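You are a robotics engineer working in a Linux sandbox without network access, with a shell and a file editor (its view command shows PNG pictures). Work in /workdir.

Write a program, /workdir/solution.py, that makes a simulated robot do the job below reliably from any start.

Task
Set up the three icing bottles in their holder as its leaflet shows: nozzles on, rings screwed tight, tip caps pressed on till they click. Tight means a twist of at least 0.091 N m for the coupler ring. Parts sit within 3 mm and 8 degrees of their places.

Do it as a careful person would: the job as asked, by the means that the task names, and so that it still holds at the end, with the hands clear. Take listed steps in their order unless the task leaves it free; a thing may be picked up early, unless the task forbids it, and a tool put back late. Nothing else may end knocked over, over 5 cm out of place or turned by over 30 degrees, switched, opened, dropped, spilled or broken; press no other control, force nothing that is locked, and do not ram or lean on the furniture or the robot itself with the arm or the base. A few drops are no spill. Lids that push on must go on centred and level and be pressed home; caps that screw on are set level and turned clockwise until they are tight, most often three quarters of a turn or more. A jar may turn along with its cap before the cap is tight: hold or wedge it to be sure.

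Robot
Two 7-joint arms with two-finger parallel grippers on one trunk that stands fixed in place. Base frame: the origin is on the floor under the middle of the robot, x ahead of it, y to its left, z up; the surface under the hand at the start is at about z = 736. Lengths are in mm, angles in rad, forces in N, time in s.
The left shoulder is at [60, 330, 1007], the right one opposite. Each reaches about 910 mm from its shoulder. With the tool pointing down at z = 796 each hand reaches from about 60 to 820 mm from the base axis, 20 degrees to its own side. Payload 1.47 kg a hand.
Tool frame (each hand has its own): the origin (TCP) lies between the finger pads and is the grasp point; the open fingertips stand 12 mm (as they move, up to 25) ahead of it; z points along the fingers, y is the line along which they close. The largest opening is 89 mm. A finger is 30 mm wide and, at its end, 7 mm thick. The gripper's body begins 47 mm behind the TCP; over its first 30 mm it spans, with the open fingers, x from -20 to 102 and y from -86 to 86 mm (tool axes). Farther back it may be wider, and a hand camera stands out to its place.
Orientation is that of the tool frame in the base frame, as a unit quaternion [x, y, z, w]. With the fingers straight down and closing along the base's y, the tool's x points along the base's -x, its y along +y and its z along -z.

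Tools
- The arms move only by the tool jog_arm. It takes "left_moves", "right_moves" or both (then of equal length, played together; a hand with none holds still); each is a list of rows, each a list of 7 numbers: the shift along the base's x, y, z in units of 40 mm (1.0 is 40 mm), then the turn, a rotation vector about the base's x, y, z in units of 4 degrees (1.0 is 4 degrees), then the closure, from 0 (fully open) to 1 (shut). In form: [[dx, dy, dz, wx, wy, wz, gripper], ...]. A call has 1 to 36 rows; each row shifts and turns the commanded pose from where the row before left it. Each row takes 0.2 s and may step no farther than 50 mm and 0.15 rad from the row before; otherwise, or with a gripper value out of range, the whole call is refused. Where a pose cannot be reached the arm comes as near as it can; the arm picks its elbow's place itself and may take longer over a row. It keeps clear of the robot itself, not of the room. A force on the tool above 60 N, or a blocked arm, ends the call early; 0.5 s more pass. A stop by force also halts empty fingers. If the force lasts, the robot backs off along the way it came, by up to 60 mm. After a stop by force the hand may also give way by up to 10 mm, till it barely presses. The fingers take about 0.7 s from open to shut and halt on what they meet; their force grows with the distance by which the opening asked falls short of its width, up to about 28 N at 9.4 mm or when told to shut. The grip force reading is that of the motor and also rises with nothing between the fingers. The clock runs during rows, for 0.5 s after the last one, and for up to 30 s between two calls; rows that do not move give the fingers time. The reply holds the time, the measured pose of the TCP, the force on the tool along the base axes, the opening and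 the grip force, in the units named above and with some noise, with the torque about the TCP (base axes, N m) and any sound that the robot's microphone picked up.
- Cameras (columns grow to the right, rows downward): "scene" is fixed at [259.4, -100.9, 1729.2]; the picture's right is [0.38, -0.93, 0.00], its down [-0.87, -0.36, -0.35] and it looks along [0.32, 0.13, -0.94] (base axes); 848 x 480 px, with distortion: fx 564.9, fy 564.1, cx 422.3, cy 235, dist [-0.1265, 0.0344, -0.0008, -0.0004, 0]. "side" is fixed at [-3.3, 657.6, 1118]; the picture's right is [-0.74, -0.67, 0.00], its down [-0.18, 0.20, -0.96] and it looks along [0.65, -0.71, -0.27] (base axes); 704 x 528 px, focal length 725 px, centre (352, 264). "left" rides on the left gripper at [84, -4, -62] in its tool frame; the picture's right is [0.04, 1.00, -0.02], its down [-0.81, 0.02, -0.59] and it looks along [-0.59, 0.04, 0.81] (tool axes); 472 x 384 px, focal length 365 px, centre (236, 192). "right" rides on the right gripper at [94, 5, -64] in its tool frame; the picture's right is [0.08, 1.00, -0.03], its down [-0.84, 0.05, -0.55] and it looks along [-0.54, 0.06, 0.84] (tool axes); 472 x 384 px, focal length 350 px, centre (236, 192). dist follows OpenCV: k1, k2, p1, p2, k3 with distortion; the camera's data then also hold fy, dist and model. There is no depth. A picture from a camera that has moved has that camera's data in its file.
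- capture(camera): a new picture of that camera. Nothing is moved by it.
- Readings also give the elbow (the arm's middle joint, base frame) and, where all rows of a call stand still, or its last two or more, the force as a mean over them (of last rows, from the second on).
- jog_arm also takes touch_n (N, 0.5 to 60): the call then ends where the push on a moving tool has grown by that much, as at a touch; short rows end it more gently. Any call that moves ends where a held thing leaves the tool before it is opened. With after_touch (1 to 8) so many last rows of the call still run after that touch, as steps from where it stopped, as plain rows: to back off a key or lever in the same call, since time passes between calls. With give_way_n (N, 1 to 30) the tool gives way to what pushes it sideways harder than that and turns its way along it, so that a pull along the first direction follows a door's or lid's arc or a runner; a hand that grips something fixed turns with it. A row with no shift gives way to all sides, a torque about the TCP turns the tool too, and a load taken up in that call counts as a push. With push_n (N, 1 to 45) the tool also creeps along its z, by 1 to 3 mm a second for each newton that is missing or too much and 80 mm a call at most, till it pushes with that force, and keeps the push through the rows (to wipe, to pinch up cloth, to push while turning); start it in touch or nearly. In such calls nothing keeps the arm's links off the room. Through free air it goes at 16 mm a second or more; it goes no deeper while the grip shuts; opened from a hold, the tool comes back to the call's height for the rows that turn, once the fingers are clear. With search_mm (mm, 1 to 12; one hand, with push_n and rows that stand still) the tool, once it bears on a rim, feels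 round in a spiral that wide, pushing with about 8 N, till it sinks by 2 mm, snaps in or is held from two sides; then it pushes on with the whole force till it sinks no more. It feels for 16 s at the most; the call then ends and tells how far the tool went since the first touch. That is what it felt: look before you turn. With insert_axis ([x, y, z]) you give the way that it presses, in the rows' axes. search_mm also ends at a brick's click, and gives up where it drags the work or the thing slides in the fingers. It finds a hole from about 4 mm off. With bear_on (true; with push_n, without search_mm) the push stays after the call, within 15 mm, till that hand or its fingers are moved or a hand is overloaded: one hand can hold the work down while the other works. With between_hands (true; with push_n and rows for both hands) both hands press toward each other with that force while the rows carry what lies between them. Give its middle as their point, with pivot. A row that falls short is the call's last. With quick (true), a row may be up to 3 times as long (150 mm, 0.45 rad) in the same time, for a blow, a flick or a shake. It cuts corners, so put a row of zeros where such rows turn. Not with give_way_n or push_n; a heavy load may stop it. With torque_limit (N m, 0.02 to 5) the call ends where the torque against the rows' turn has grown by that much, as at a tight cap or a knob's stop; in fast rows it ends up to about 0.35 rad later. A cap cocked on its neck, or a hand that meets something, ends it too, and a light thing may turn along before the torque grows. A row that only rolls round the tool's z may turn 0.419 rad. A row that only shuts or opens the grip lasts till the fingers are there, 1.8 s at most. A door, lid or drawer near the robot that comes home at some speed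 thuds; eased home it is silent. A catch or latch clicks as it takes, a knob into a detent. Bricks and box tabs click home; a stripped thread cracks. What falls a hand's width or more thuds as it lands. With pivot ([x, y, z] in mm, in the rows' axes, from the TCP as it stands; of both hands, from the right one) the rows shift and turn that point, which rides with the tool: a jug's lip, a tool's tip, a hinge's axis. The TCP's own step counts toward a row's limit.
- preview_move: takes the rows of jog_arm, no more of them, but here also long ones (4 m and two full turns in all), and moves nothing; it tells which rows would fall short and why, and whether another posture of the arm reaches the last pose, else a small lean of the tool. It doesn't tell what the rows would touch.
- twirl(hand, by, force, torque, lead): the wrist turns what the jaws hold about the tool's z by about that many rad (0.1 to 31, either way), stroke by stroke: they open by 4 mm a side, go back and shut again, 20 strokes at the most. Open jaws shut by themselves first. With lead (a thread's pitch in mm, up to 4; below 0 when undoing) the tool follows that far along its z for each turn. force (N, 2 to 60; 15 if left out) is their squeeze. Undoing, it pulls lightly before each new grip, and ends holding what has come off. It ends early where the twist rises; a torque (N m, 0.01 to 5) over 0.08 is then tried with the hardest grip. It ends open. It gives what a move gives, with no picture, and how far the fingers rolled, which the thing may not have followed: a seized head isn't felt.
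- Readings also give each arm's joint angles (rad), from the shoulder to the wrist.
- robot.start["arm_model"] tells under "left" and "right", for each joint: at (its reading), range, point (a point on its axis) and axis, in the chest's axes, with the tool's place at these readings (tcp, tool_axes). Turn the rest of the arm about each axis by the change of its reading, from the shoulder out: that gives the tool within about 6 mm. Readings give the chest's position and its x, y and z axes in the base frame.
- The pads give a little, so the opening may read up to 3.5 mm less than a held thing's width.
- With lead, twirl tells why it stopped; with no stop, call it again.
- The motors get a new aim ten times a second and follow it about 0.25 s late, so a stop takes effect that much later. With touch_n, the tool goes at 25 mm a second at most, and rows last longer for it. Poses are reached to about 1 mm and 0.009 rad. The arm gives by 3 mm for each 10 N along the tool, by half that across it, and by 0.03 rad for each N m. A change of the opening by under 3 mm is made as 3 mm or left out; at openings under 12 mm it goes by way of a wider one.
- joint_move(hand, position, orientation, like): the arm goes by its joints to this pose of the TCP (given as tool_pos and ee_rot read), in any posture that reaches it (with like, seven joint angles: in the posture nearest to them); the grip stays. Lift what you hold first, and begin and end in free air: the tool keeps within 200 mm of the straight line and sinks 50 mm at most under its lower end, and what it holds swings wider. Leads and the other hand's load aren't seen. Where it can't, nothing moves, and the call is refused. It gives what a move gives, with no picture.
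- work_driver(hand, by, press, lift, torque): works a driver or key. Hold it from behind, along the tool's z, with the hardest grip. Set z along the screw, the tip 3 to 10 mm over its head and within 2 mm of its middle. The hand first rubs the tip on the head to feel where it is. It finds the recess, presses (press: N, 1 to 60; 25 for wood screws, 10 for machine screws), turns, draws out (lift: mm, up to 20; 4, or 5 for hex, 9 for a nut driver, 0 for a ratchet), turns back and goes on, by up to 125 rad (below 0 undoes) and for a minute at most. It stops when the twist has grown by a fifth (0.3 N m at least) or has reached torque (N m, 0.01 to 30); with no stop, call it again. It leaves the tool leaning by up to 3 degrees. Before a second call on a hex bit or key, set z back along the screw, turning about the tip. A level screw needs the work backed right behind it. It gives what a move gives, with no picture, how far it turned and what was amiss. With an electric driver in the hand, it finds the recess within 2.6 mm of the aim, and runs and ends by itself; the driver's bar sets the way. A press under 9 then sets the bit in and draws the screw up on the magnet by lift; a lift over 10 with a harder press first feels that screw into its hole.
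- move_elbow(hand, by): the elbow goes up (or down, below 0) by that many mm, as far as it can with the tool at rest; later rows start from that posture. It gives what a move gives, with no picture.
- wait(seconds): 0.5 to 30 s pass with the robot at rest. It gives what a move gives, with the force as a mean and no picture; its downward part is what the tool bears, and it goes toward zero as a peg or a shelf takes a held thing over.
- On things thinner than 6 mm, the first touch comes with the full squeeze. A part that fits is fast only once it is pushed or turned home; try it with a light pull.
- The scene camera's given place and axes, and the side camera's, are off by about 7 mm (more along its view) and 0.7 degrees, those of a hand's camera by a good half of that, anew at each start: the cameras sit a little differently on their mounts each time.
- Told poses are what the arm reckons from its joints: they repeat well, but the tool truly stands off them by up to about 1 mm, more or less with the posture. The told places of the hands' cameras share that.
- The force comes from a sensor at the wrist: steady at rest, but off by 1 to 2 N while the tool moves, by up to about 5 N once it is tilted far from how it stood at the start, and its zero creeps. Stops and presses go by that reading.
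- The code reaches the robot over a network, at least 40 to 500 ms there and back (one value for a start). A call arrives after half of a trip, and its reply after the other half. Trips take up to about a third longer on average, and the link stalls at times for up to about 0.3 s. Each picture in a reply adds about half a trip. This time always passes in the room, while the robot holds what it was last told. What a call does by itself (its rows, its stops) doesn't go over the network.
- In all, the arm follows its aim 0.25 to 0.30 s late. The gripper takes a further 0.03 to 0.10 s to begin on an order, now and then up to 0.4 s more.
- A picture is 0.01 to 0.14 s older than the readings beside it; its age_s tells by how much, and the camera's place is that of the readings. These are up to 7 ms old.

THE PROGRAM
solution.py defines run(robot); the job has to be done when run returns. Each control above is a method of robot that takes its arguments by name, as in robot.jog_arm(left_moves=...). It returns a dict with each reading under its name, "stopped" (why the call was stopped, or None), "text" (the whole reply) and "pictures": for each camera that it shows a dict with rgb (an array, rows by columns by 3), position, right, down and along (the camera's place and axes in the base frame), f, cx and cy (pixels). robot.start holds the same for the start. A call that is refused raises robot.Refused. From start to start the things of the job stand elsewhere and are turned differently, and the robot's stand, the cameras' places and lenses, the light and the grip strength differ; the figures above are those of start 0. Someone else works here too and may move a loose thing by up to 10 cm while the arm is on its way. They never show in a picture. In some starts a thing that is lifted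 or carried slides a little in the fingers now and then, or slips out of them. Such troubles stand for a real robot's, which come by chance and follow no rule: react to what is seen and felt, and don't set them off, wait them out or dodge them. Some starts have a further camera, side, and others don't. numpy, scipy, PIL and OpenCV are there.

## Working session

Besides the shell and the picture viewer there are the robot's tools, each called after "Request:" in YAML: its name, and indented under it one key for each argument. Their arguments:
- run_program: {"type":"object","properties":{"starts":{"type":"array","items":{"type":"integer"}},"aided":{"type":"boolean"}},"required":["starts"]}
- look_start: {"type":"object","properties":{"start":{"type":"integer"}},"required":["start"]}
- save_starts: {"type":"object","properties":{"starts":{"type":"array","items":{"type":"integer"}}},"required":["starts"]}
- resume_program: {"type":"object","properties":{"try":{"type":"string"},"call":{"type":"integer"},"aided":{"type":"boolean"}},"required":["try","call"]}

Start 0 reads:
time_s: 0.0
left_tool_pos: [385.6, 68.8, 1079.4]
left_ee_rot: [0.0, 1.0, 0.0, 0.0]
left_contact_force: [0.0, 0.0, 0.0]
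left_moment: [0.0, 0.0, 0.0]
left_opening: 88.8
left_grasp_force: 0.1
left_joint angles: [0.653, -0.208, 0.021, 1.939, 0.003, 1.41, -2.47]
left_elbow: [52.1, 335.1, 1305.0]
right_tool_pos: [505.9, -308.8, 994.2]
right_ee_rot: [0.001, 1.0, 0.0, 0.0]
right_contact_force: [0.0, 0.0, 0.0]
right_moment: [0.0, 0.0, 0.0]
right_opening: 88.8
right_grasp_force: 0.1
right_joint angles: [1.642, -0.661, -1.295, 2.023, -0.646, 1.375, -2.58]
right_elbow: [121.9, -495.0, 1247.0]
chest position: [-0.1, 0.1, 1007.0]
chest axes: [[1.0, -0.0003, 0.0], [0.0003, 1.0, 0.0], [0.0, 0.0, 1.0]]
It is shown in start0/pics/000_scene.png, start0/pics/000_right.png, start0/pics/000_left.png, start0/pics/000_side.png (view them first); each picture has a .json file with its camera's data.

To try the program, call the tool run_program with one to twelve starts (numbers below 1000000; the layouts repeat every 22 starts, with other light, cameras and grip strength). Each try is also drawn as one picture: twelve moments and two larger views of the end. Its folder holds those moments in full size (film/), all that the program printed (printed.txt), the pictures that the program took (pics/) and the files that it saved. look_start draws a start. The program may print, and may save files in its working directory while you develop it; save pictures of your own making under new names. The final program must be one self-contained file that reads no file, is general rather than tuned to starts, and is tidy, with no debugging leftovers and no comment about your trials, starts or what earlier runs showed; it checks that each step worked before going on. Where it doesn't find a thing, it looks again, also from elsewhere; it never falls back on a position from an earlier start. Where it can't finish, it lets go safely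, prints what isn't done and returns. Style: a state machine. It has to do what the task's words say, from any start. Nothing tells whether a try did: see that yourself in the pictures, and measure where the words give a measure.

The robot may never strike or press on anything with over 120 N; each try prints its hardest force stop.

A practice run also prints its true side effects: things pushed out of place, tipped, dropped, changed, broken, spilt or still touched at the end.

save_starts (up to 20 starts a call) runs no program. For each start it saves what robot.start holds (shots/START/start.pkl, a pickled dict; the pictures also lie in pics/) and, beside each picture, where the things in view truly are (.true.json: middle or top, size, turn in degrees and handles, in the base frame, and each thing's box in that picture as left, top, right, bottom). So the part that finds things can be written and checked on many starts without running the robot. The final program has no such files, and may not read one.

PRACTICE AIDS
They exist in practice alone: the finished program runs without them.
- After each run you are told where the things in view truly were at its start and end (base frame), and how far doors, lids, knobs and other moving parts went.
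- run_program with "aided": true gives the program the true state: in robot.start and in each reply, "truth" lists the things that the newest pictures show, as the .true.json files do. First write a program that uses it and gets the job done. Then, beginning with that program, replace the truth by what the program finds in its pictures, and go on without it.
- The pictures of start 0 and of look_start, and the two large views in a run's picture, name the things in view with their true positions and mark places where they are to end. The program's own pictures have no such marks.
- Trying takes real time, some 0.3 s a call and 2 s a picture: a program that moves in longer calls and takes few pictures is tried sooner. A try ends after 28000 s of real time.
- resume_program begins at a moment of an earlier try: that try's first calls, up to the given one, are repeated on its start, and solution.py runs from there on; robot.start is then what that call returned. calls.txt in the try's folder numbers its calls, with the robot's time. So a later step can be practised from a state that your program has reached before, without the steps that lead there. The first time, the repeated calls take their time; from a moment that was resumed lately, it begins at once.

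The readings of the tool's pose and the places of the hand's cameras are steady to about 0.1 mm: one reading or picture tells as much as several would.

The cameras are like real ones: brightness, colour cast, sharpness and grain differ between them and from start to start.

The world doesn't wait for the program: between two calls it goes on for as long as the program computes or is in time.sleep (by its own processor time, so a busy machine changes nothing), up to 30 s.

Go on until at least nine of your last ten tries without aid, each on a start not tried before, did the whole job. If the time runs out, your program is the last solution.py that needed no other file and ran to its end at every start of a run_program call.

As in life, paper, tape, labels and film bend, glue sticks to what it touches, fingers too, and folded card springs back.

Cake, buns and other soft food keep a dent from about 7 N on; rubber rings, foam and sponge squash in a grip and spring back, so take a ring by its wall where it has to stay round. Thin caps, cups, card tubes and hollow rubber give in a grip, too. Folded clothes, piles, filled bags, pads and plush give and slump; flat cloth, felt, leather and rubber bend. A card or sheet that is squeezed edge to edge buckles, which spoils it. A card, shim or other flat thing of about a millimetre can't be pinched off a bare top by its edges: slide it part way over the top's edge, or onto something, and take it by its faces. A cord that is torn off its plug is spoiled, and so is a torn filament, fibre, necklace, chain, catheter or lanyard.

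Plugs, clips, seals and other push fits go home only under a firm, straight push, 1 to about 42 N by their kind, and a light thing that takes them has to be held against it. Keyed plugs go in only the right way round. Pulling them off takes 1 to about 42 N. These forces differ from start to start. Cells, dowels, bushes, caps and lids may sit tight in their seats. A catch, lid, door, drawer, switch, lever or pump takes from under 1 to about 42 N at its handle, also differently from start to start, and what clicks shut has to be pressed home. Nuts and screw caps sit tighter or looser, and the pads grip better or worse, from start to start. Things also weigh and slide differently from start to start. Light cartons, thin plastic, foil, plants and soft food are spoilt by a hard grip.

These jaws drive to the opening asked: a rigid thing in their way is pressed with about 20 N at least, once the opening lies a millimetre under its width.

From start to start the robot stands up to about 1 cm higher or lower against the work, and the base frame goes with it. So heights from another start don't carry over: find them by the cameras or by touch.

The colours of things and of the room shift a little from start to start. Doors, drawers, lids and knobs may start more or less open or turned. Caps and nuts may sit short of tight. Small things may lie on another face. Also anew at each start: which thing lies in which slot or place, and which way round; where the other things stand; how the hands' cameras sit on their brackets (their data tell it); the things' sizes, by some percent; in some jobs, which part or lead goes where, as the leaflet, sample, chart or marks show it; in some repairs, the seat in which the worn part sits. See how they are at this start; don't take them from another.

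```bash
cd /workdir; ls -laR . | head -50; for f in start0/pics/*.json; do echo $f; cat $f; echo; done; nproc; free -g
```

```text
.:
total 16
drwxr-xr-x  4 agent agent 4096 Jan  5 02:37 .
drwxr-xr-x 22 root  root  4096 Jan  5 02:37 ..
drwxr-xr-x  2 agent agent 4096 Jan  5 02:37 pics
drwxr-xr-x  3 agent agent 4096 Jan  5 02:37 start0

./pics:
total 8
drwxr-xr-x 2 agent agent 4096 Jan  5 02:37 .
drwxr-xr-x 4 agent agent 4096 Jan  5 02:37 ..

./start0:
total 12
drwxr-xr-x 3 agent agent 4096 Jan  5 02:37 .
drwxr-xr-x 4 agent agent 4096 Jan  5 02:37 ..
drwxr-xr-x 2 agent agent 4096 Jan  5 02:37 pics

./start0/pics:
total 1548
drwxr-xr-x 2 agent agent   4096 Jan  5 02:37 .
drwxr-xr-x 3 agent agent   4096 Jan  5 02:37 ..
-rw-r--r-- 1 agent agent    194 Jan  1  1970 000_left.json
-rw-r--r-- 1 agent agent 275093 Jan  1  1970 000_left.png
-rw-r--r-- 1 agent agent    196 Jan  1  1970 000_right.json
-rw-r--r-- 1 agent agent 219896 Jan  1  1970 000_right.png
-rw-r--r-- 1 agent agent    277 Jan  1  1970 000_scene.json
-rw-r--r-- 1 agent agent 520202 Jan  1  1970 000_scene.png
-rw-r--r-- 1 agent agent    195 Jan  1  1970 000_side.json
-rw-r--r-- 1 agent agent 533345 Jan  1  1970 000_side.png
start0/pics/000_left.json
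{"position": [301.1, 64.1, 1141.2], "right": [-0.0429, 0.9988, 0.0207], "down": [0.8077, 0.0224, 0.5891], "along": [0.588, 0.0419, -0.8078], "f": 364.8, "cx": 236.0, "cy": 192.0, "age_s": 0.116}
start0/pics/000_right.json
{"position": [412.6, -303.3, 1056.9], "right": [-0.0757, 0.9968, 0.0258], "down": [0.8361, 0.0494, 0.5463], "along": [0.5434, 0.063, -0.8372], "f": 349.7, "cx": 236.0, "cy": 192.0, "age_s": 0.106}
start0/pics/000_scene.json
{"position": [259.4, -100.9, 1729.2], "right": [0.3797, -0.9251, 0.0], "down": [-0.8675, -0.3561, -0.3473], "along": [0.3213, 0.1319, -0.9377], "f": 564.9, "cx": 422.3, "cy": 235.0, "fy": 564.1, "dist": [-0.1265, 0.0344, -0.0008, -0.0004, 0], "model": "radial", "age_s": 0.111}
start0/pics/000_side.json
{"position": [-3.3, 657.6, 1118.0], "right": [-0.7413, -0.6711, 0.0], "down": [-0.1806, 0.1995, -0.9631], "along": [0.6464, -0.714, -0.2691], "f": 725.3, "cx": 352.0, "cy": 264.0, "age_s": 0.102}
2
               total        used        free      shared  buff/cache   available
Mem:               3           0           3           0           0           3
Swap:              0           0           0
```

View /workdir/start0/pics/000_scene.png

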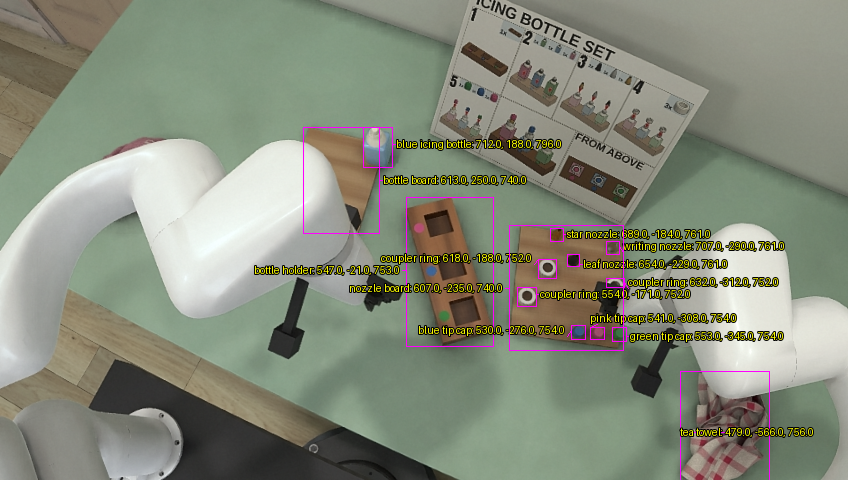

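View /workdir/start0/pics/000_right.png

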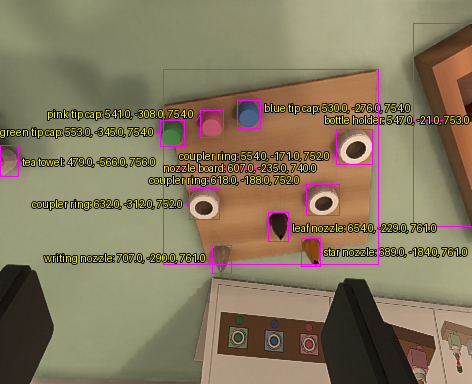

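View /workdir/start0/pics/000_left.png

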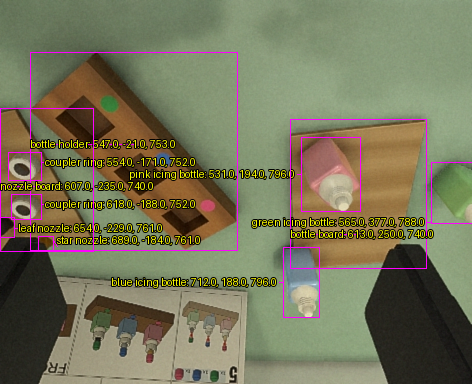

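View /workdir/start0/pics/000_side.png

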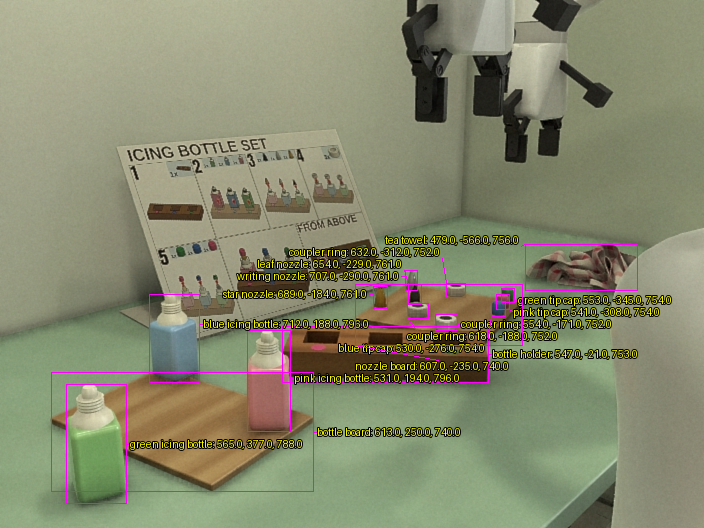

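Request:
save_starts:
  starts: [0,1,2,3,4,5,6,7,8,9,10,11,12,13,14,15,16,17,18,19]

```text
shots/0: start.pkl, pics/000_scene.true.json, pics/000_right.true.json, pics/000_left.true.json, pics/000_side.true.json
shots/1: start.pkl, pics/000_scene.true.json, pics/000_right.true.json, pics/000_left.true.json, pics/000_side.true.json
shots/2: start.pkl, pics/000_scene.true.json, pics/000_right.true.json, pics/000_left.true.json, pics/000_side.true.json
shots/3: start.pkl, pics/000_scene.true.json, pics/000_right.true.json, pics/000_left.true.json, pics/000_side.true.json
shots/4: start.pkl, pics/000_scene.true.json, pics/000_right.true.json, pics/000_left.true.json, pics/000_side.true.json
shots/5: start.pkl, pics/000_scene.true.json, pics/000_right.true.json, pics/000_left.true.json, pics/000_side.true.json
shots/6: start.pkl, pics/000_scene.true.json, pics/000_right.true.json, pics/000_left.true.json, pics/000_side.true.json
shots/7: start.pkl, pics/000_scene.true.json, pics/000_right.true.json, pics/000_left.true.json, pics/000_side.true.json
shots/8: start.pkl, pics/000_scene.true.json, pics/000_right.true.json, pics/000_left.true.json, pics/000_side.true.json
shots/9: start.pkl, pics/000_scene.true.json, pics/000_right.true.json, pics/000_left.true.json, pics/000_side.true.json
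shots/10: start.pkl, pics/000_scene.true.json, pics/000_right.true.json, pics/000_left.true.json, pics/000_side.true.json
shots/11: start.pkl, pics/000_scene.true.json, pics/000_right.true.json, pics/000_left.true.json, pics/000_side.true.json
shots/12: start.pkl, pics/000_scene.true.json, pics/000_right.true.json, pics/000_left.true.json, pics/000_side.true.json
shots/13: start.pkl, pics/000_scene.true.json, pics/000_right.true.json, pics/000_left.true.json, pics/000_side.true.json
shots/14: start.pkl, pics/000_scene.true.json, pics/000_right.true.json, pics/000_left.true.json, pics/000_side.true.json
shots/15: start.pkl, pics/000_scene.true.json, pics/000_right.true.json, pics/000_left.true.json, pics/000_side.true.json
shots/16: start.pkl, pics/000_scene.true.json, pics/000_right.true.json, pics/000_left.true.json, pics/000_side.true.json
shots/17: start.pkl, pics/000_scene.true.json, pics/000_right.true.json, pics/000_left.true.json, pics/000_side.true.json
shots/18: start.pkl, pics/000_scene.true.json, pics/000_right.true.json, pics/000_left.true.json, pics/000_side.true.json
shots/19: start.pkl, pics/000_scene.true.json, pics/000_right.true.json, pics/000_left.true.json, pics/000_side.true.json
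```

```bash
cd /workdir; ls -R shots/0 shots/1; cat shots/0/pics/000_side.true.json; echo; python3 -c "
import pickle
d=pickle.load(open('shots/0/start.pkl','rb'))
for k,v in d.items():
    if k=='pictures':
        for c,p in v.items(): print(c,{a:(b if a!='rgb' else b.shape) for a,b in p.items()})
    else: print(k,repr(v))
"; python3 -V; pip list 2>/dev/null; which gcc g++ cc
```

```text
shots/0:
pics
start.pkl

shots/0/pics:
000_left.json
000_left.png
000_left.true.json
000_right.json
000_right.png
000_right.true.json
000_scene.json
000_scene.png
000_scene.true.json
000_side.json
000_side.png
000_side.true.json

shots/1:
pics
start.pkl

shots/1/pics:
000_left.json
000_left.png
000_left.true.json
000_right.json
000_right.png
000_right.true.json
000_scene.json
000_scene.png
000_scene.true.json
000_side.json
000_side.png
000_side.true.json
{"time_s": 0.0, "things": [{"name": "bottle holder", "centre": [547.0, -21.0, 753.0], "size": [256.0, 88.0, 35.0], "yaw": -142.0, "tilt": 0, "foot_top_z": [736.0, 771.0], "box": [282, 326, 488, 382]}, {"name": "pink icing bottle", "centre": [531.0, 194.0, 796.0], "size": [43.0, 43.0, 104.0], "yaw": 135.0, "tilt": 0, "foot_top_z": [744.0, 849.0], "box": [247, 330, 290, 431]}, {"name": "star nozzle", "centre": [689.0, -184.0, 761.0], "size": [22.0, 22.0, 33.0], "yaw": -117.0, "tilt": 0, "foot_top_z": [745.0, 777.0], "box": [373, 286, 387, 308]}, {"name": "blue icing bottle", "centre": [712.0, 188.0, 796.0], "size": [43.0, 43.0, 104.0], "yaw": -172.0, "tilt": 0, "foot_top_z": [744.0, 849.0], "box": [149, 294, 199, 382]}, {"name": "writing nozzle", "centre": [707.0, -290.0, 761.0], "size": [22.0, 22.0, 33.0], "yaw": 79.0, "tilt": 0, "foot_top_z": [745.0, 777.0], "box": [405, 270, 417, 290]}, {"name": "green icing bottle", "centre": [565.0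, 377.0, 788.0], "size": [43.0, 43.0, 104.0], "yaw": -110.0, "tilt": 0, "foot_top_z": [736.0, 840.0], "box": [66, 384, 126, 503]}, {"name": "leaf nozzle", "centre": [654.0, -229.0, 761.0], "size": [22.0, 22.0, 33.0], "yaw": 161.0, "tilt": 0, "foot_top_z": [745.0, 777.0], "box": [408, 284, 421, 304]}, {"name": "coupler ring", "centre": [618.0, -188.0, 752.0], "size": [32.0, 32.0, 15.0], "yaw": -77.0, "tilt": 0, "foot_top_z": [745.0, 760.0], "box": [407, 303, 428, 318]}, {"name": "pink tip cap", "centre": [541.0, -308.0, 754.0], "size": [20.0, 20.0, 18.0], "yaw": 12.0, "tilt": 0, "foot_top_z": [745.0, 763.0], "box": [496, 294, 509, 309]}, {"name": "coupler ring", "centre": [554.0, -171.0, 752.0], "size": [32.0, 32.0, 15.0], "yaw": -177.0, "tilt": 0, "foot_top_z": [745.0, 760.0], "box": [435, 314, 457, 330]}, {"name": "blue tip cap", "centre": [530.0, -276.0, 754.0], "size": [20.0, 20.0, 18.0], "yaw": -91.0, "tilt": 0, "foot_top_z": [745.0, 763.0], "box": [491, 301, 505, 316]}, {"name": "coupler ring", "centre": [632.0, -312.0, 752.0], "size": [32.0, 32.0, 15.0], "yaw": -106.0, "tilt": 0, "foot_top_z": [745.0, 760.0], "box": [446, 283, 465, 297]}, {"name": "green tip cap", "centre": [553.0, -345.0, 754.0], "size": [20.0, 20.0, 18.0], "yaw": -124.0, "tilt": 0, "foot_top_z": [745.0, 763.0], "box": [501, 288, 514, 302]}, {"name": "nozzle board", "centre": [607.0, -235.0, 740.0], "size": [195.0, 205.0, 9.0], "yaw": -76.0, "tilt": 0, "foot_top_z": [736.0, 745.0], "box": [355, 284, 522, 345]}, {"name": "tea towel", "centre": [479.0, -566.0, 756.0], "corners": [[363.0, -523.0, 750.0], [337.0, -605.0, 737.0], [614.0, -557.0, 737.0], [599.0, -506.0, 740.0]], "top_z": 800.0, "own_corners": [[614.0, -557.0, 737.0], [544.0, -506.0, 737.0], [348.0, -615.0, 737.0], [447.0, -580.0, 764.0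]], "lies_open": 0.21, "box": [525, 244, 637, 290]}, {"name": "bottle board", "centre": [613.0, 250.0, 740.0], "size": [161.0, 241.0, 8.0], "yaw": -81.0, "tilt": 0, "foot_top_z": [736.0, 744.0], "box": [51, 372, 313, 491]}]}
stopped None
text 'time_s: 0.0\nleft_tool_pos: [385.6, 68.8, 1079.4]\nleft_ee_rot: [0.0, 1.0, 0.0, 0.0]\nleft_contact_force: [0.0, 0.0, 0.0]\nleft_moment: [0.0, 0.0, 0.0]\nleft_opening: 88.8\nleft_grasp_force: 0.1\nleft_joint angles: [0.653, -0.208, 0.021, 1.939, 0.003, 1.41, -2.47]\nleft_elbow: [52.1, 335.1, 1305.0]\nright_tool_pos: [505.9, -308.8, 994.2]\nright_ee_rot: [0.001, 1.0, 0.0, 0.0]\nright_contact_force: [0.0, 0.0, 0.0]\nright_moment: [0.0, 0.0, 0.0]\nright_opening: 88.8\nright_grasp_force: 0.1\nright_joint angles: [1.642, -0.661, -1.295, 2.023, -0.646, 1.375, -2.58]\nright_elbow: [121.9, -495.0, 1247.0]\nchest position: [-0.1, 0.1, 1007.0]\nchest axes: [[1.0, -0.0003, 0.0], [0.0003, 1.0, 0.0], [0.0, 0.0, 1.0]]'
time_s 0.0
left_tool_pos [385.6, 68.8, 1079.4]
left_ee_rot [0.0, 1.0, 0.0, 0.0]
left_contact_force [0.0, 0.0, 0.0]
left_moment [0.0, 0.0, 0.0]
left_opening 88.8
left_grasp_force 0.1
left_joint angles [0.653, -0.208, 0.021, 1.939, 0.003, 1.41, -2.47]
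left_elbow [52.1, 335.1, 1305.0]
right_tool_pos [505.9, -308.8, 994.2]
right_ee_rot [0.001, 1.0, 0.0, 0.0]
right_contact_force [0.0, 0.0, 0.0]
right_moment [0.0, 0.0, 0.0]
right_opening 88.8
right_grasp_force 0.1
right_joint angles [1.642, -0.661, -1.295, 2.023, -0.646, 1.375, -2.58]
right_elbow [121.9, -495.0, 1247.0]
chest position [-0.1, 0.1, 1007.0]
chest axes [[1.0, -0.0003, 0.0], [0.0003, 1.0, 0.0], [0.0, 0.0, 1.0]]
scene {'position': array([ 259.4, -100.9, 1729.2]), 'right': array([ 0.3797, -0.9251,  0.    ]), 'down': array([-0.8675, -0.3561, -0.3473]), 'along': array([ 0.3213,  0.1319, -0.9377]), 'f': 564.9, 'cx': 422.3, 'cy': 235.0, 'fy': 564.1, 'dist': array([-0.1265,  0.0344, -0.0008, -0.0004,  0.    ]), 'model': 'radial', 'age_s': 0.111, 'rgb': (480, 848, 3)}
right {'position': array([ 412.6, -303.3, 1056.9]), 'right': array([-0.0757,  0.9968,  0.0258]), 'down': array([0.8361, 0.0494, 0.5463]), 'along': array([ 0.5434,  0.063 , -0.8372]), 'f': 349.7, 'cx': 236.0, 'cy': 192.0, 'age_s': 0.106, 'rgb': (384, 472, 3)}
left {'position': array([ 301.1,   64.1, 1141.2]), 'right': array([-0.0429,  0.9988,  0.0207]), 'down': array([0.8077, 0.0224, 0.5891]), 'along': array([ 0.588 ,  0.0419, -0.8078]), 'f': 364.8, 'cx': 236.0, 'cy': 192.0, 'age_s': 0.116, 'rgb': (384, 472, 3)}
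side {'position': array([  -3.3,  657.6, 1118. ]), 'right': array([-0.7413, -0.6711,  0.    ]), 'down': array([-0.1806,  0.1995, -0.9631]), 'along': array([ 0.6464, -0.714 , -0.2691]), 'f': 725.3, 'cx': 352.0, 'cy': 264.0, 'age_s': 0.102, 'rgb': (528, 704, 3)}
arm_model {'left': {'at': [0.65258, -0.20787, 0.02094, 1.93906, 0.00401, 1.41075, -2.46894], 'range': [[-3.05433, 3.05433], [-2.02458, 2.05949], [-3.05433, 3.05433], [-0.05236, 3.15905], [-3.05433, 3.05433], [-1.65806, 3.10669], [-3.05433, 3.05433]], 'point': [[60.0, 330.0, 0.0], [60.0, 330.0, 0.0], [12.0, 366.7, 286.7], [52.1, 334.6, 297.5], [326.1, 116.1, 319.3], [326.1, 116.1, 319.3], [385.5, 68.8, 222.3]], 'axis': [[0.0, 0.0, -1.0], [0.6072, 0.7945, 0.0], [0.1639, -0.1253, -0.9785], [0.6234, 0.7819, 0.0043], [-0.7723, 0.6149, 0.1598], [0.6229, 0.7823, 0.0004], [0.0001, -0.0005, 1.0]], 'slides': [False, False, False, False, False, False, False], 'tcp': [385.5, 68.9, 72.5], 'tool_axes': [[-1.0, -0.0001, 0.0001], [-0.0001, 1.0, 0.0005], [-0.0001, 0.0005, -1.0]]}, 'right': {'at': [1.64218, -0.66078, -1.29591, 2.02284, -0.6456, 1.37497, -2.57995], 'range': [[-3.05433, 3.05433], [-2.02458, 2.05949], [-3.05433, 3.05433], [-0.05236, 3.15905], [-3.05433, 3.05433], [-1.65806, 3.10669], [-3.05433, 3.05433]], 'point': [[60.0, -330.0, 0.0], [60.0, -330.0, 0.0], [72.8, -509.4, 231.3], [122.4, -494.6, 240.1], [442.0, -349.1, 234.0], [442.0, -349.1, 234.0], [506.3, -308.6, 137.0]], 'axis': [[0.0, 0.0, 1.0], [-0.9974, -0.0714, 0.0], [0.0438, -0.6122, 0.7895], [-0.3251, 0.7385, 0.5908], [0.8307, 0.5215, -0.1949], [-0.5316, 0.847, 0.0008], [-0.0007, 0.0005, -1.0]], 'slides': [False, False, False, False, False, False, False], 'tcp': [506.2, -308.5, -12.8], 'tool_axes': [[-1.0, 0.0011, 0.0007], [0.0011, 1.0, 0.0005], [-0.0007, 0.0005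, -1.0]]}}
Python 3.13.15which: no gcc in (/usr/local/sbin:/usr/local/bin:/usr/sbin:/usr/bin:/sbin:/bin)
which: no g++ in (/usr/local/sbin:/usr/local/bin:/usr/sbin:/usr/bin:/sbin:/bin)
which: no cc in (/usr/local/sbin:/usr/local/bin:/usr/sbin:/usr/bin:/sbin:/bin)
```

Request:
save_starts:
  starts: [20,21,22,23,24,25,26,27,28,29,30,31,32,33,34,35,36,37,38,39]

```text
shots/20: start.pkl, pics/000_scene.true.json, pics/000_right.true.json, pics/000_left.true.json, pics/000_side.true.json
shots/21: start.pkl, pics/000_scene.true.json, pics/000_right.true.json, pics/000_left.true.json, pics/000_side.true.json
shots/22: start.pkl, pics/000_scene.true.json, pics/000_right.true.json, pics/000_left.true.json, pics/000_side.true.json
shots/23: start.pkl, pics/000_scene.true.json, pics/000_right.true.json, pics/000_left.true.json, pics/000_side.true.json
shots/24: start.pkl, pics/000_scene.true.json, pics/000_right.true.json, pics/000_left.true.json, pics/000_side.true.json
shots/25: start.pkl, pics/000_scene.true.json, pics/000_right.true.json, pics/000_left.true.json, pics/000_side.true.json
shots/26: start.pkl, pics/000_scene.true.json, pics/000_right.true.json, pics/000_left.true.json, pics/000_side.true.json
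shots/27: start.pkl, pics/000_scene.true.json, pics/000_right.true.json, pics/000_left.true.json, pics/000_side.true.json
shots/28: start.pkl, pics/000_scene.true.json, pics/000_right.true.json, pics/000_left.true.json, pics/000_side.true.json
shots/29: start.pkl, pics/000_scene.true.json, pics/000_right.true.json, pics/000_left.true.json, pics/000_side.true.json
shots/30: start.pkl, pics/000_scene.true.json, pics/000_right.true.json, pics/000_left.true.json, pics/000_side.true.json
shots/31: start.pkl, pics/000_scene.true.json, pics/000_right.true.json, pics/000_left.true.json, pics/000_side.true.json
shots/32: start.pkl, pics/000_scene.true.json, pics/000_right.true.json, pics/000_left.true.json, pics/000_side.true.json
shots/33: start.pkl, pics/000_scene.true.json, pics/000_right.true.json, pics/000_left.true.json, pics/000_side.true.json
shots/34: start.pkl, pics/000_scene.true.json, pics/000_right.true.json, pics/000_left.true.json, pics/000_side.true.json
shots/35: start.pkl, pics/000_scene.true.json, pics/000_right.true.json, pics/000_left.true.json, pics/000_side.true.json
shots/36: start.pkl, pics/000_scene.true.json, pics/000_right.true.json, pics/000_left.true.json, pics/000_side.true.json
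shots/37: start.pkl, pics/000_scene.true.json, pics/000_right.true.json, pics/000_left.true.json, pics/000_side.true.json
shots/38: start.pkl, pics/000_scene.true.json, pics/000_right.true.json, pics/000_left.true.json, pics/000_side.true.json
shots/39: start.pkl, pics/000_scene.true.json, pics/000_right.true.json, pics/000_left.true.json, pics/000_side.true.json
```

```bash
cd /workdir; mkdir -p dev view; python3 -c "
import numpy, scipy, cv2, PIL
print(numpy.__version__, scipy.__version__, cv2.__version__, PIL.__version__)
import pkgutil; print([m.name for m in pkgutil.iter_modules() if m.ispkg])
"
cat > dev/common.py <<'E'
import pickle, json, glob, numpy as np, cv2
def load(s):
    return pickle.load(open(f'/workdir/shots/{s}/start.pkl','rb'))
def truth(s):
    out=[]
    for f in sorted(glob.glob(f'/workdir/shots/{s}/pics/*.true.json')):
        for t in json.load(open(f))['things']:
            if not any(o['name']==t['name'] and o['centre']==t['centre'] for o in out): out.append(t)
    return out
def save(name,rgb):
    cv2.imwrite('/workdir/view/'+name,np.ascontiguousarray(rgb[...,::-1]) if rgb.ndim==3 else rgb)
def tile(ims,n):
    h=max(i.shape[0] for i in ims); w=max(i.shape[1] for i in ims)
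    rows=(len(ims)+n-1)//n
    o=np.zeros((rows*h,n*w,3),np.uint8)
    for k,i in enumerate(ims):
        if i.ndim==2: i=np.dstack([i]*3)
        o[k//n*h:k//n*h+i.shape[0],k%n*w:k%n*w+i.shape[1]]=i
    return o
E
cd dev; python3 -c "
from common import *
for b in range(4):
    ims=[]
    for s in range(b*6,b*6+6):
        im=load(s)['pictures']['scene']['rgb'].copy(); cv2.putText(im,str(s),(10,30),0,1,(255,0,0),2); ims.append(im)
    save(f'scenes{b}.png',tile(ims,2))
for s in range(40):
    d=load(s); t=truth(s)
    print(s,list(d['pictures']),d['pictures']['scene']['position'],d['pictures']['scene']['f'],d['left_tool_pos'],d['right_tool_pos'],len(t))
"
```

```text
2.3.5 1.16.1 4.12.0 12.3.0
['cv2', '__phello__', '_pyrepl', 'asyncio', 'collections', 'concurrent', 'ctypes', 'curses', 'dbm', 'email', 'encodings', 'ensurepip', 'html', 'http', 'idlelib', 'importlib', 'json', 'logging', 'multiprocessing', 'pathlib', 'pydoc_data', 're', 'sqlite3', 'sysconfig', 'test', 'tkinter', 'tomllib', 'turtledemo', 'unittest', 'urllib', 'venv', 'wsgiref', 'xml', 'xmlrpc', 'zipfile', 'zoneinfo', 'OpenGL', 'PIL', 'absl', 'etils', 'fsspec', 'glfw', 'importlib_resources', 'mujoco', 'numpy', 'scipy', 'zipp']
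0 ['scene', 'right', 'left', 'side'] [ 259.4 -100.9 1729.2] 564.9 [385.6, 68.8, 1079.4] [505.9, -308.8, 994.2] 16
1 ['scene', 'right', 'left', 'side'] [ 430.5  130.5 1738.4] 545.6 [463.0, 13.5, 1062.3] [485.1, -445.9, 1087.7] 16
2 ['scene', 'right', 'left', 'side'] [ 368.2  105.3 1839.9] 519.0 [439.9, 142.7, 1015.2] [449.0, -222.9, 1020.5] 16
3 ['scene', 'right', 'left', 'side'] [ 535.6  -13.7 1824.6] 590.8 [451.8, 102.0, 1003.6] [436.9, -307.1, 996.2] 16
4 ['scene', 'right', 'left', 'side'] [ 543.9   25.8 1780.8] 522.9 [371.9, 124.7, 1071.3] [450.4, -214.0, 1039.6] 14
5 ['scene', 'right', 'left', 'side'] [ 339.8  218.2 1759.2] 576.4 [431.1, 169.8, 1048.6] [489.2, -303.9, 1014.8] 16
6 ['scene', 'right', 'left', 'side'] [ 588.3 -268.6 1965.4] 532.2 [428.1, 175.1, 1016.3] [466.4, -648.7, 1057.3] 15
7 ['scene', 'right', 'left', 'side'] [ 356.9  -46.7 1810.6] 639.4 [356.0, 164.1, 1096.8] [485.7, -261.4, 987.6] 15
8 ['scene', 'right', 'left', 'side'] [ 342.8 -278.9 1761. ] 424.0 [389.4, 40.9, 1089.8] [381.1, -262.7, 1060.0] 14
9 ['scene', 'right', 'left', 'side'] [ 426.5 -227.  1781.2] 485.2 [434.6, 158.6, 998.9] [441.1, -213.2, 1082.8] 15
10 ['scene', 'right', 'left', 'side'] [ 409.9   43.8 1770.2] 602.3 [432.4, 165.6, 999.9] [425.3, -182.5, 1069.5] 15
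11 ['scene', 'right', 'left', 'side'] [ 378.2  328.3 1772.3] 590.8 [426.8, 178.1, 1019.5] [364.0, -144.6, 1085.6] 15
12 ['scene', 'right', 'left', 'side'] [ 383.4  -64.8 1783.2] 461.9 [445.1, 127.1, 1017.9] [415.9, -259.6, 1032.8] 16
13 ['scene', 'right', 'left', 'side'] [ 450.7  -63.3 1778.9] 561.8 [446.4, 122.9, 1027.9] [482.5, -348.0, 1002.2] 16
14 ['scene', 'right', 'left', 'side'] [ 420.2  -68.5 1784.1] 608.3 [382.0, 86.0, 1077.0] [400.5, -233.6, 1076.7] 14
15 ['scene', 'right', 'left', 'side'] [ 398.6   56.6 1809.1] 563.3 [446.1, 123.1, 1013.3] [413.5, -207.4, 1064.0] 15
16 ['scene', 'right', 'left', 'side'] [ 188.4 -159.5 1729.2] 550.5 [374.0, 115.9, 1072.3] [483.3, -339.8, 998.7] 16
17 ['scene', 'right', 'left', 'side'] [ 333.6  250.9 1710. ] 527.4 [411.5, 212.0, 1033.7] [452.1, -98.7, 1054.9] 15
18 ['scene', 'right', 'left', 'side'] [ 616.5   78.7 1806.7] 559.1 [446.9, 119.3, 1042.8] [455.4, -278.8, 990.9] 16
19 ['scene', 'right', 'left', 'side'] [ 401.   304.5 1664.2] 488.6 [435.1, 157.8, 1031.3] [439.1, -148.6, 1044.0] 16
20 ['scene', 'right', 'left', 'side'] [ 463.7  -98.1 1755.2] 596.3 [389.0, 48.1, 1079.2] [419.3, -330.2, 1011.8] 15
21 ['scene', 'right', 'left', 'side'] [ 389.8    5.5 1804.7] 593.6 [443.5, 131.6, 1046.7] [471.1, -251.0, 1003.3] 15
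22 ['scene', 'right', 'left', 'side'] [ 391.   112.1 1768.9] 585.9 [476.6, 133.8, 1016.0] [412.4, -210.0, 1037.8] 15
23 ['scene', 'right', 'left', 'side'] [ 428.8   40.2 1765.5] 601.3 [457.9, 68.8, 1022.7] [516.1, -387.8, 1019.7] 16
24 ['scene', 'right', 'left', 'side'] [ 367.   121.3 1840.4] 511.6 [447.6, 117.7, 1017.4] [511.6, -280.6, 991.5] 16
25 ['scene', 'right', 'left', 'side'] [ 384.7   62.5 1804.7] 602.3 [436.1, 156.1, 1009.8] [423.0, -291.6, 1086.7] 16
26 ['scene', 'right', 'left', 'side'] [ 402.3 -251.5 1737. ] 485.5 [446.7, 120.8, 1050.1] [408.2, -218.2, 1081.5] 15
27 ['scene', 'right', 'left', 'side'] [ 269.9   86.3 1761.4] 614.4 [451.4, 101.4, 1017.0] [495.3, -334.7, 1035.0] 16
28 ['scene', 'right', 'left', 'side'] [ 271.4  117.5 1770.2] 575.0 [360.4, 153.2, 1093.1] [443.4, -132.3, 1003.1] 15
29 ['scene', 'right', 'left', 'side'] [ 525.9 -307.5 1762.4] 492.1 [426.1, 181.8, 1023.3] [402.9, -228.0, 1087.9] 14
30 ['scene', 'right', 'left', 'side'] [ 344.2   35.7 1765. ] 546.6 [385.4, 68.6, 1055.9] [458.9, -447.6, 1049.9] 16
31 ['scene', 'right', 'left', 'side'] [ 444.2 -199.8 1793.7] 464.3 [379.7, 94.9, 1084.3] [385.3, -256.0, 1055.9] 15
32 ['scene', 'right', 'left', 'side'] [ 393.2  278.8 1732.9] 633.0 [426.8, 179.1, 1058.0] [446.3, -271.0, 1080.6] 16
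33 ['scene', 'right', 'left', 'side'] [ 343.   381.8 1749.4] 582.9 [415.5, 204.5, 1066.5] [426.4, -181.9, 1060.2] 16
34 ['scene', 'right', 'left', 'side'] [ 720.9   48.3 1809.9] 552.7 [439.8, 144.2, 1019.5] [383.0, -259.8, 1071.8] 16
35 ['scene', 'right', 'left', 'side'] [ 367.7   -5.5 1773.6] 626.8 [373.4, 118.2, 1079.2] [494.4, -294.2, 1011.4] 15
36 ['scene', 'right', 'left', 'side'] [ 445.5  183.1 1766.7] 573.0 [465.2, 157.9, 1047.5] [414.8, -207.1, 1048.8] 15
37 ['scene', 'right', 'left', 'side'] [ 397.5   22.4 1809.3] 520.8 [452.1, 100.3, 1043.7] [463.8, -218.5, 1028.0] 16
38 ['scene', 'right', 'left', 'side'] [ 793.2   88.1 1739.7] 541.4 [542.2, 94.0, 982.2] [414.0, -206.7, 1088.0] 16
39 ['scene', 'right', 'left', 'side'] [ 359.2  231.8 1721. ] 620.6 [423.2, 280.5, 1015.6] [434.0, -159.4, 1014.3] 16
```

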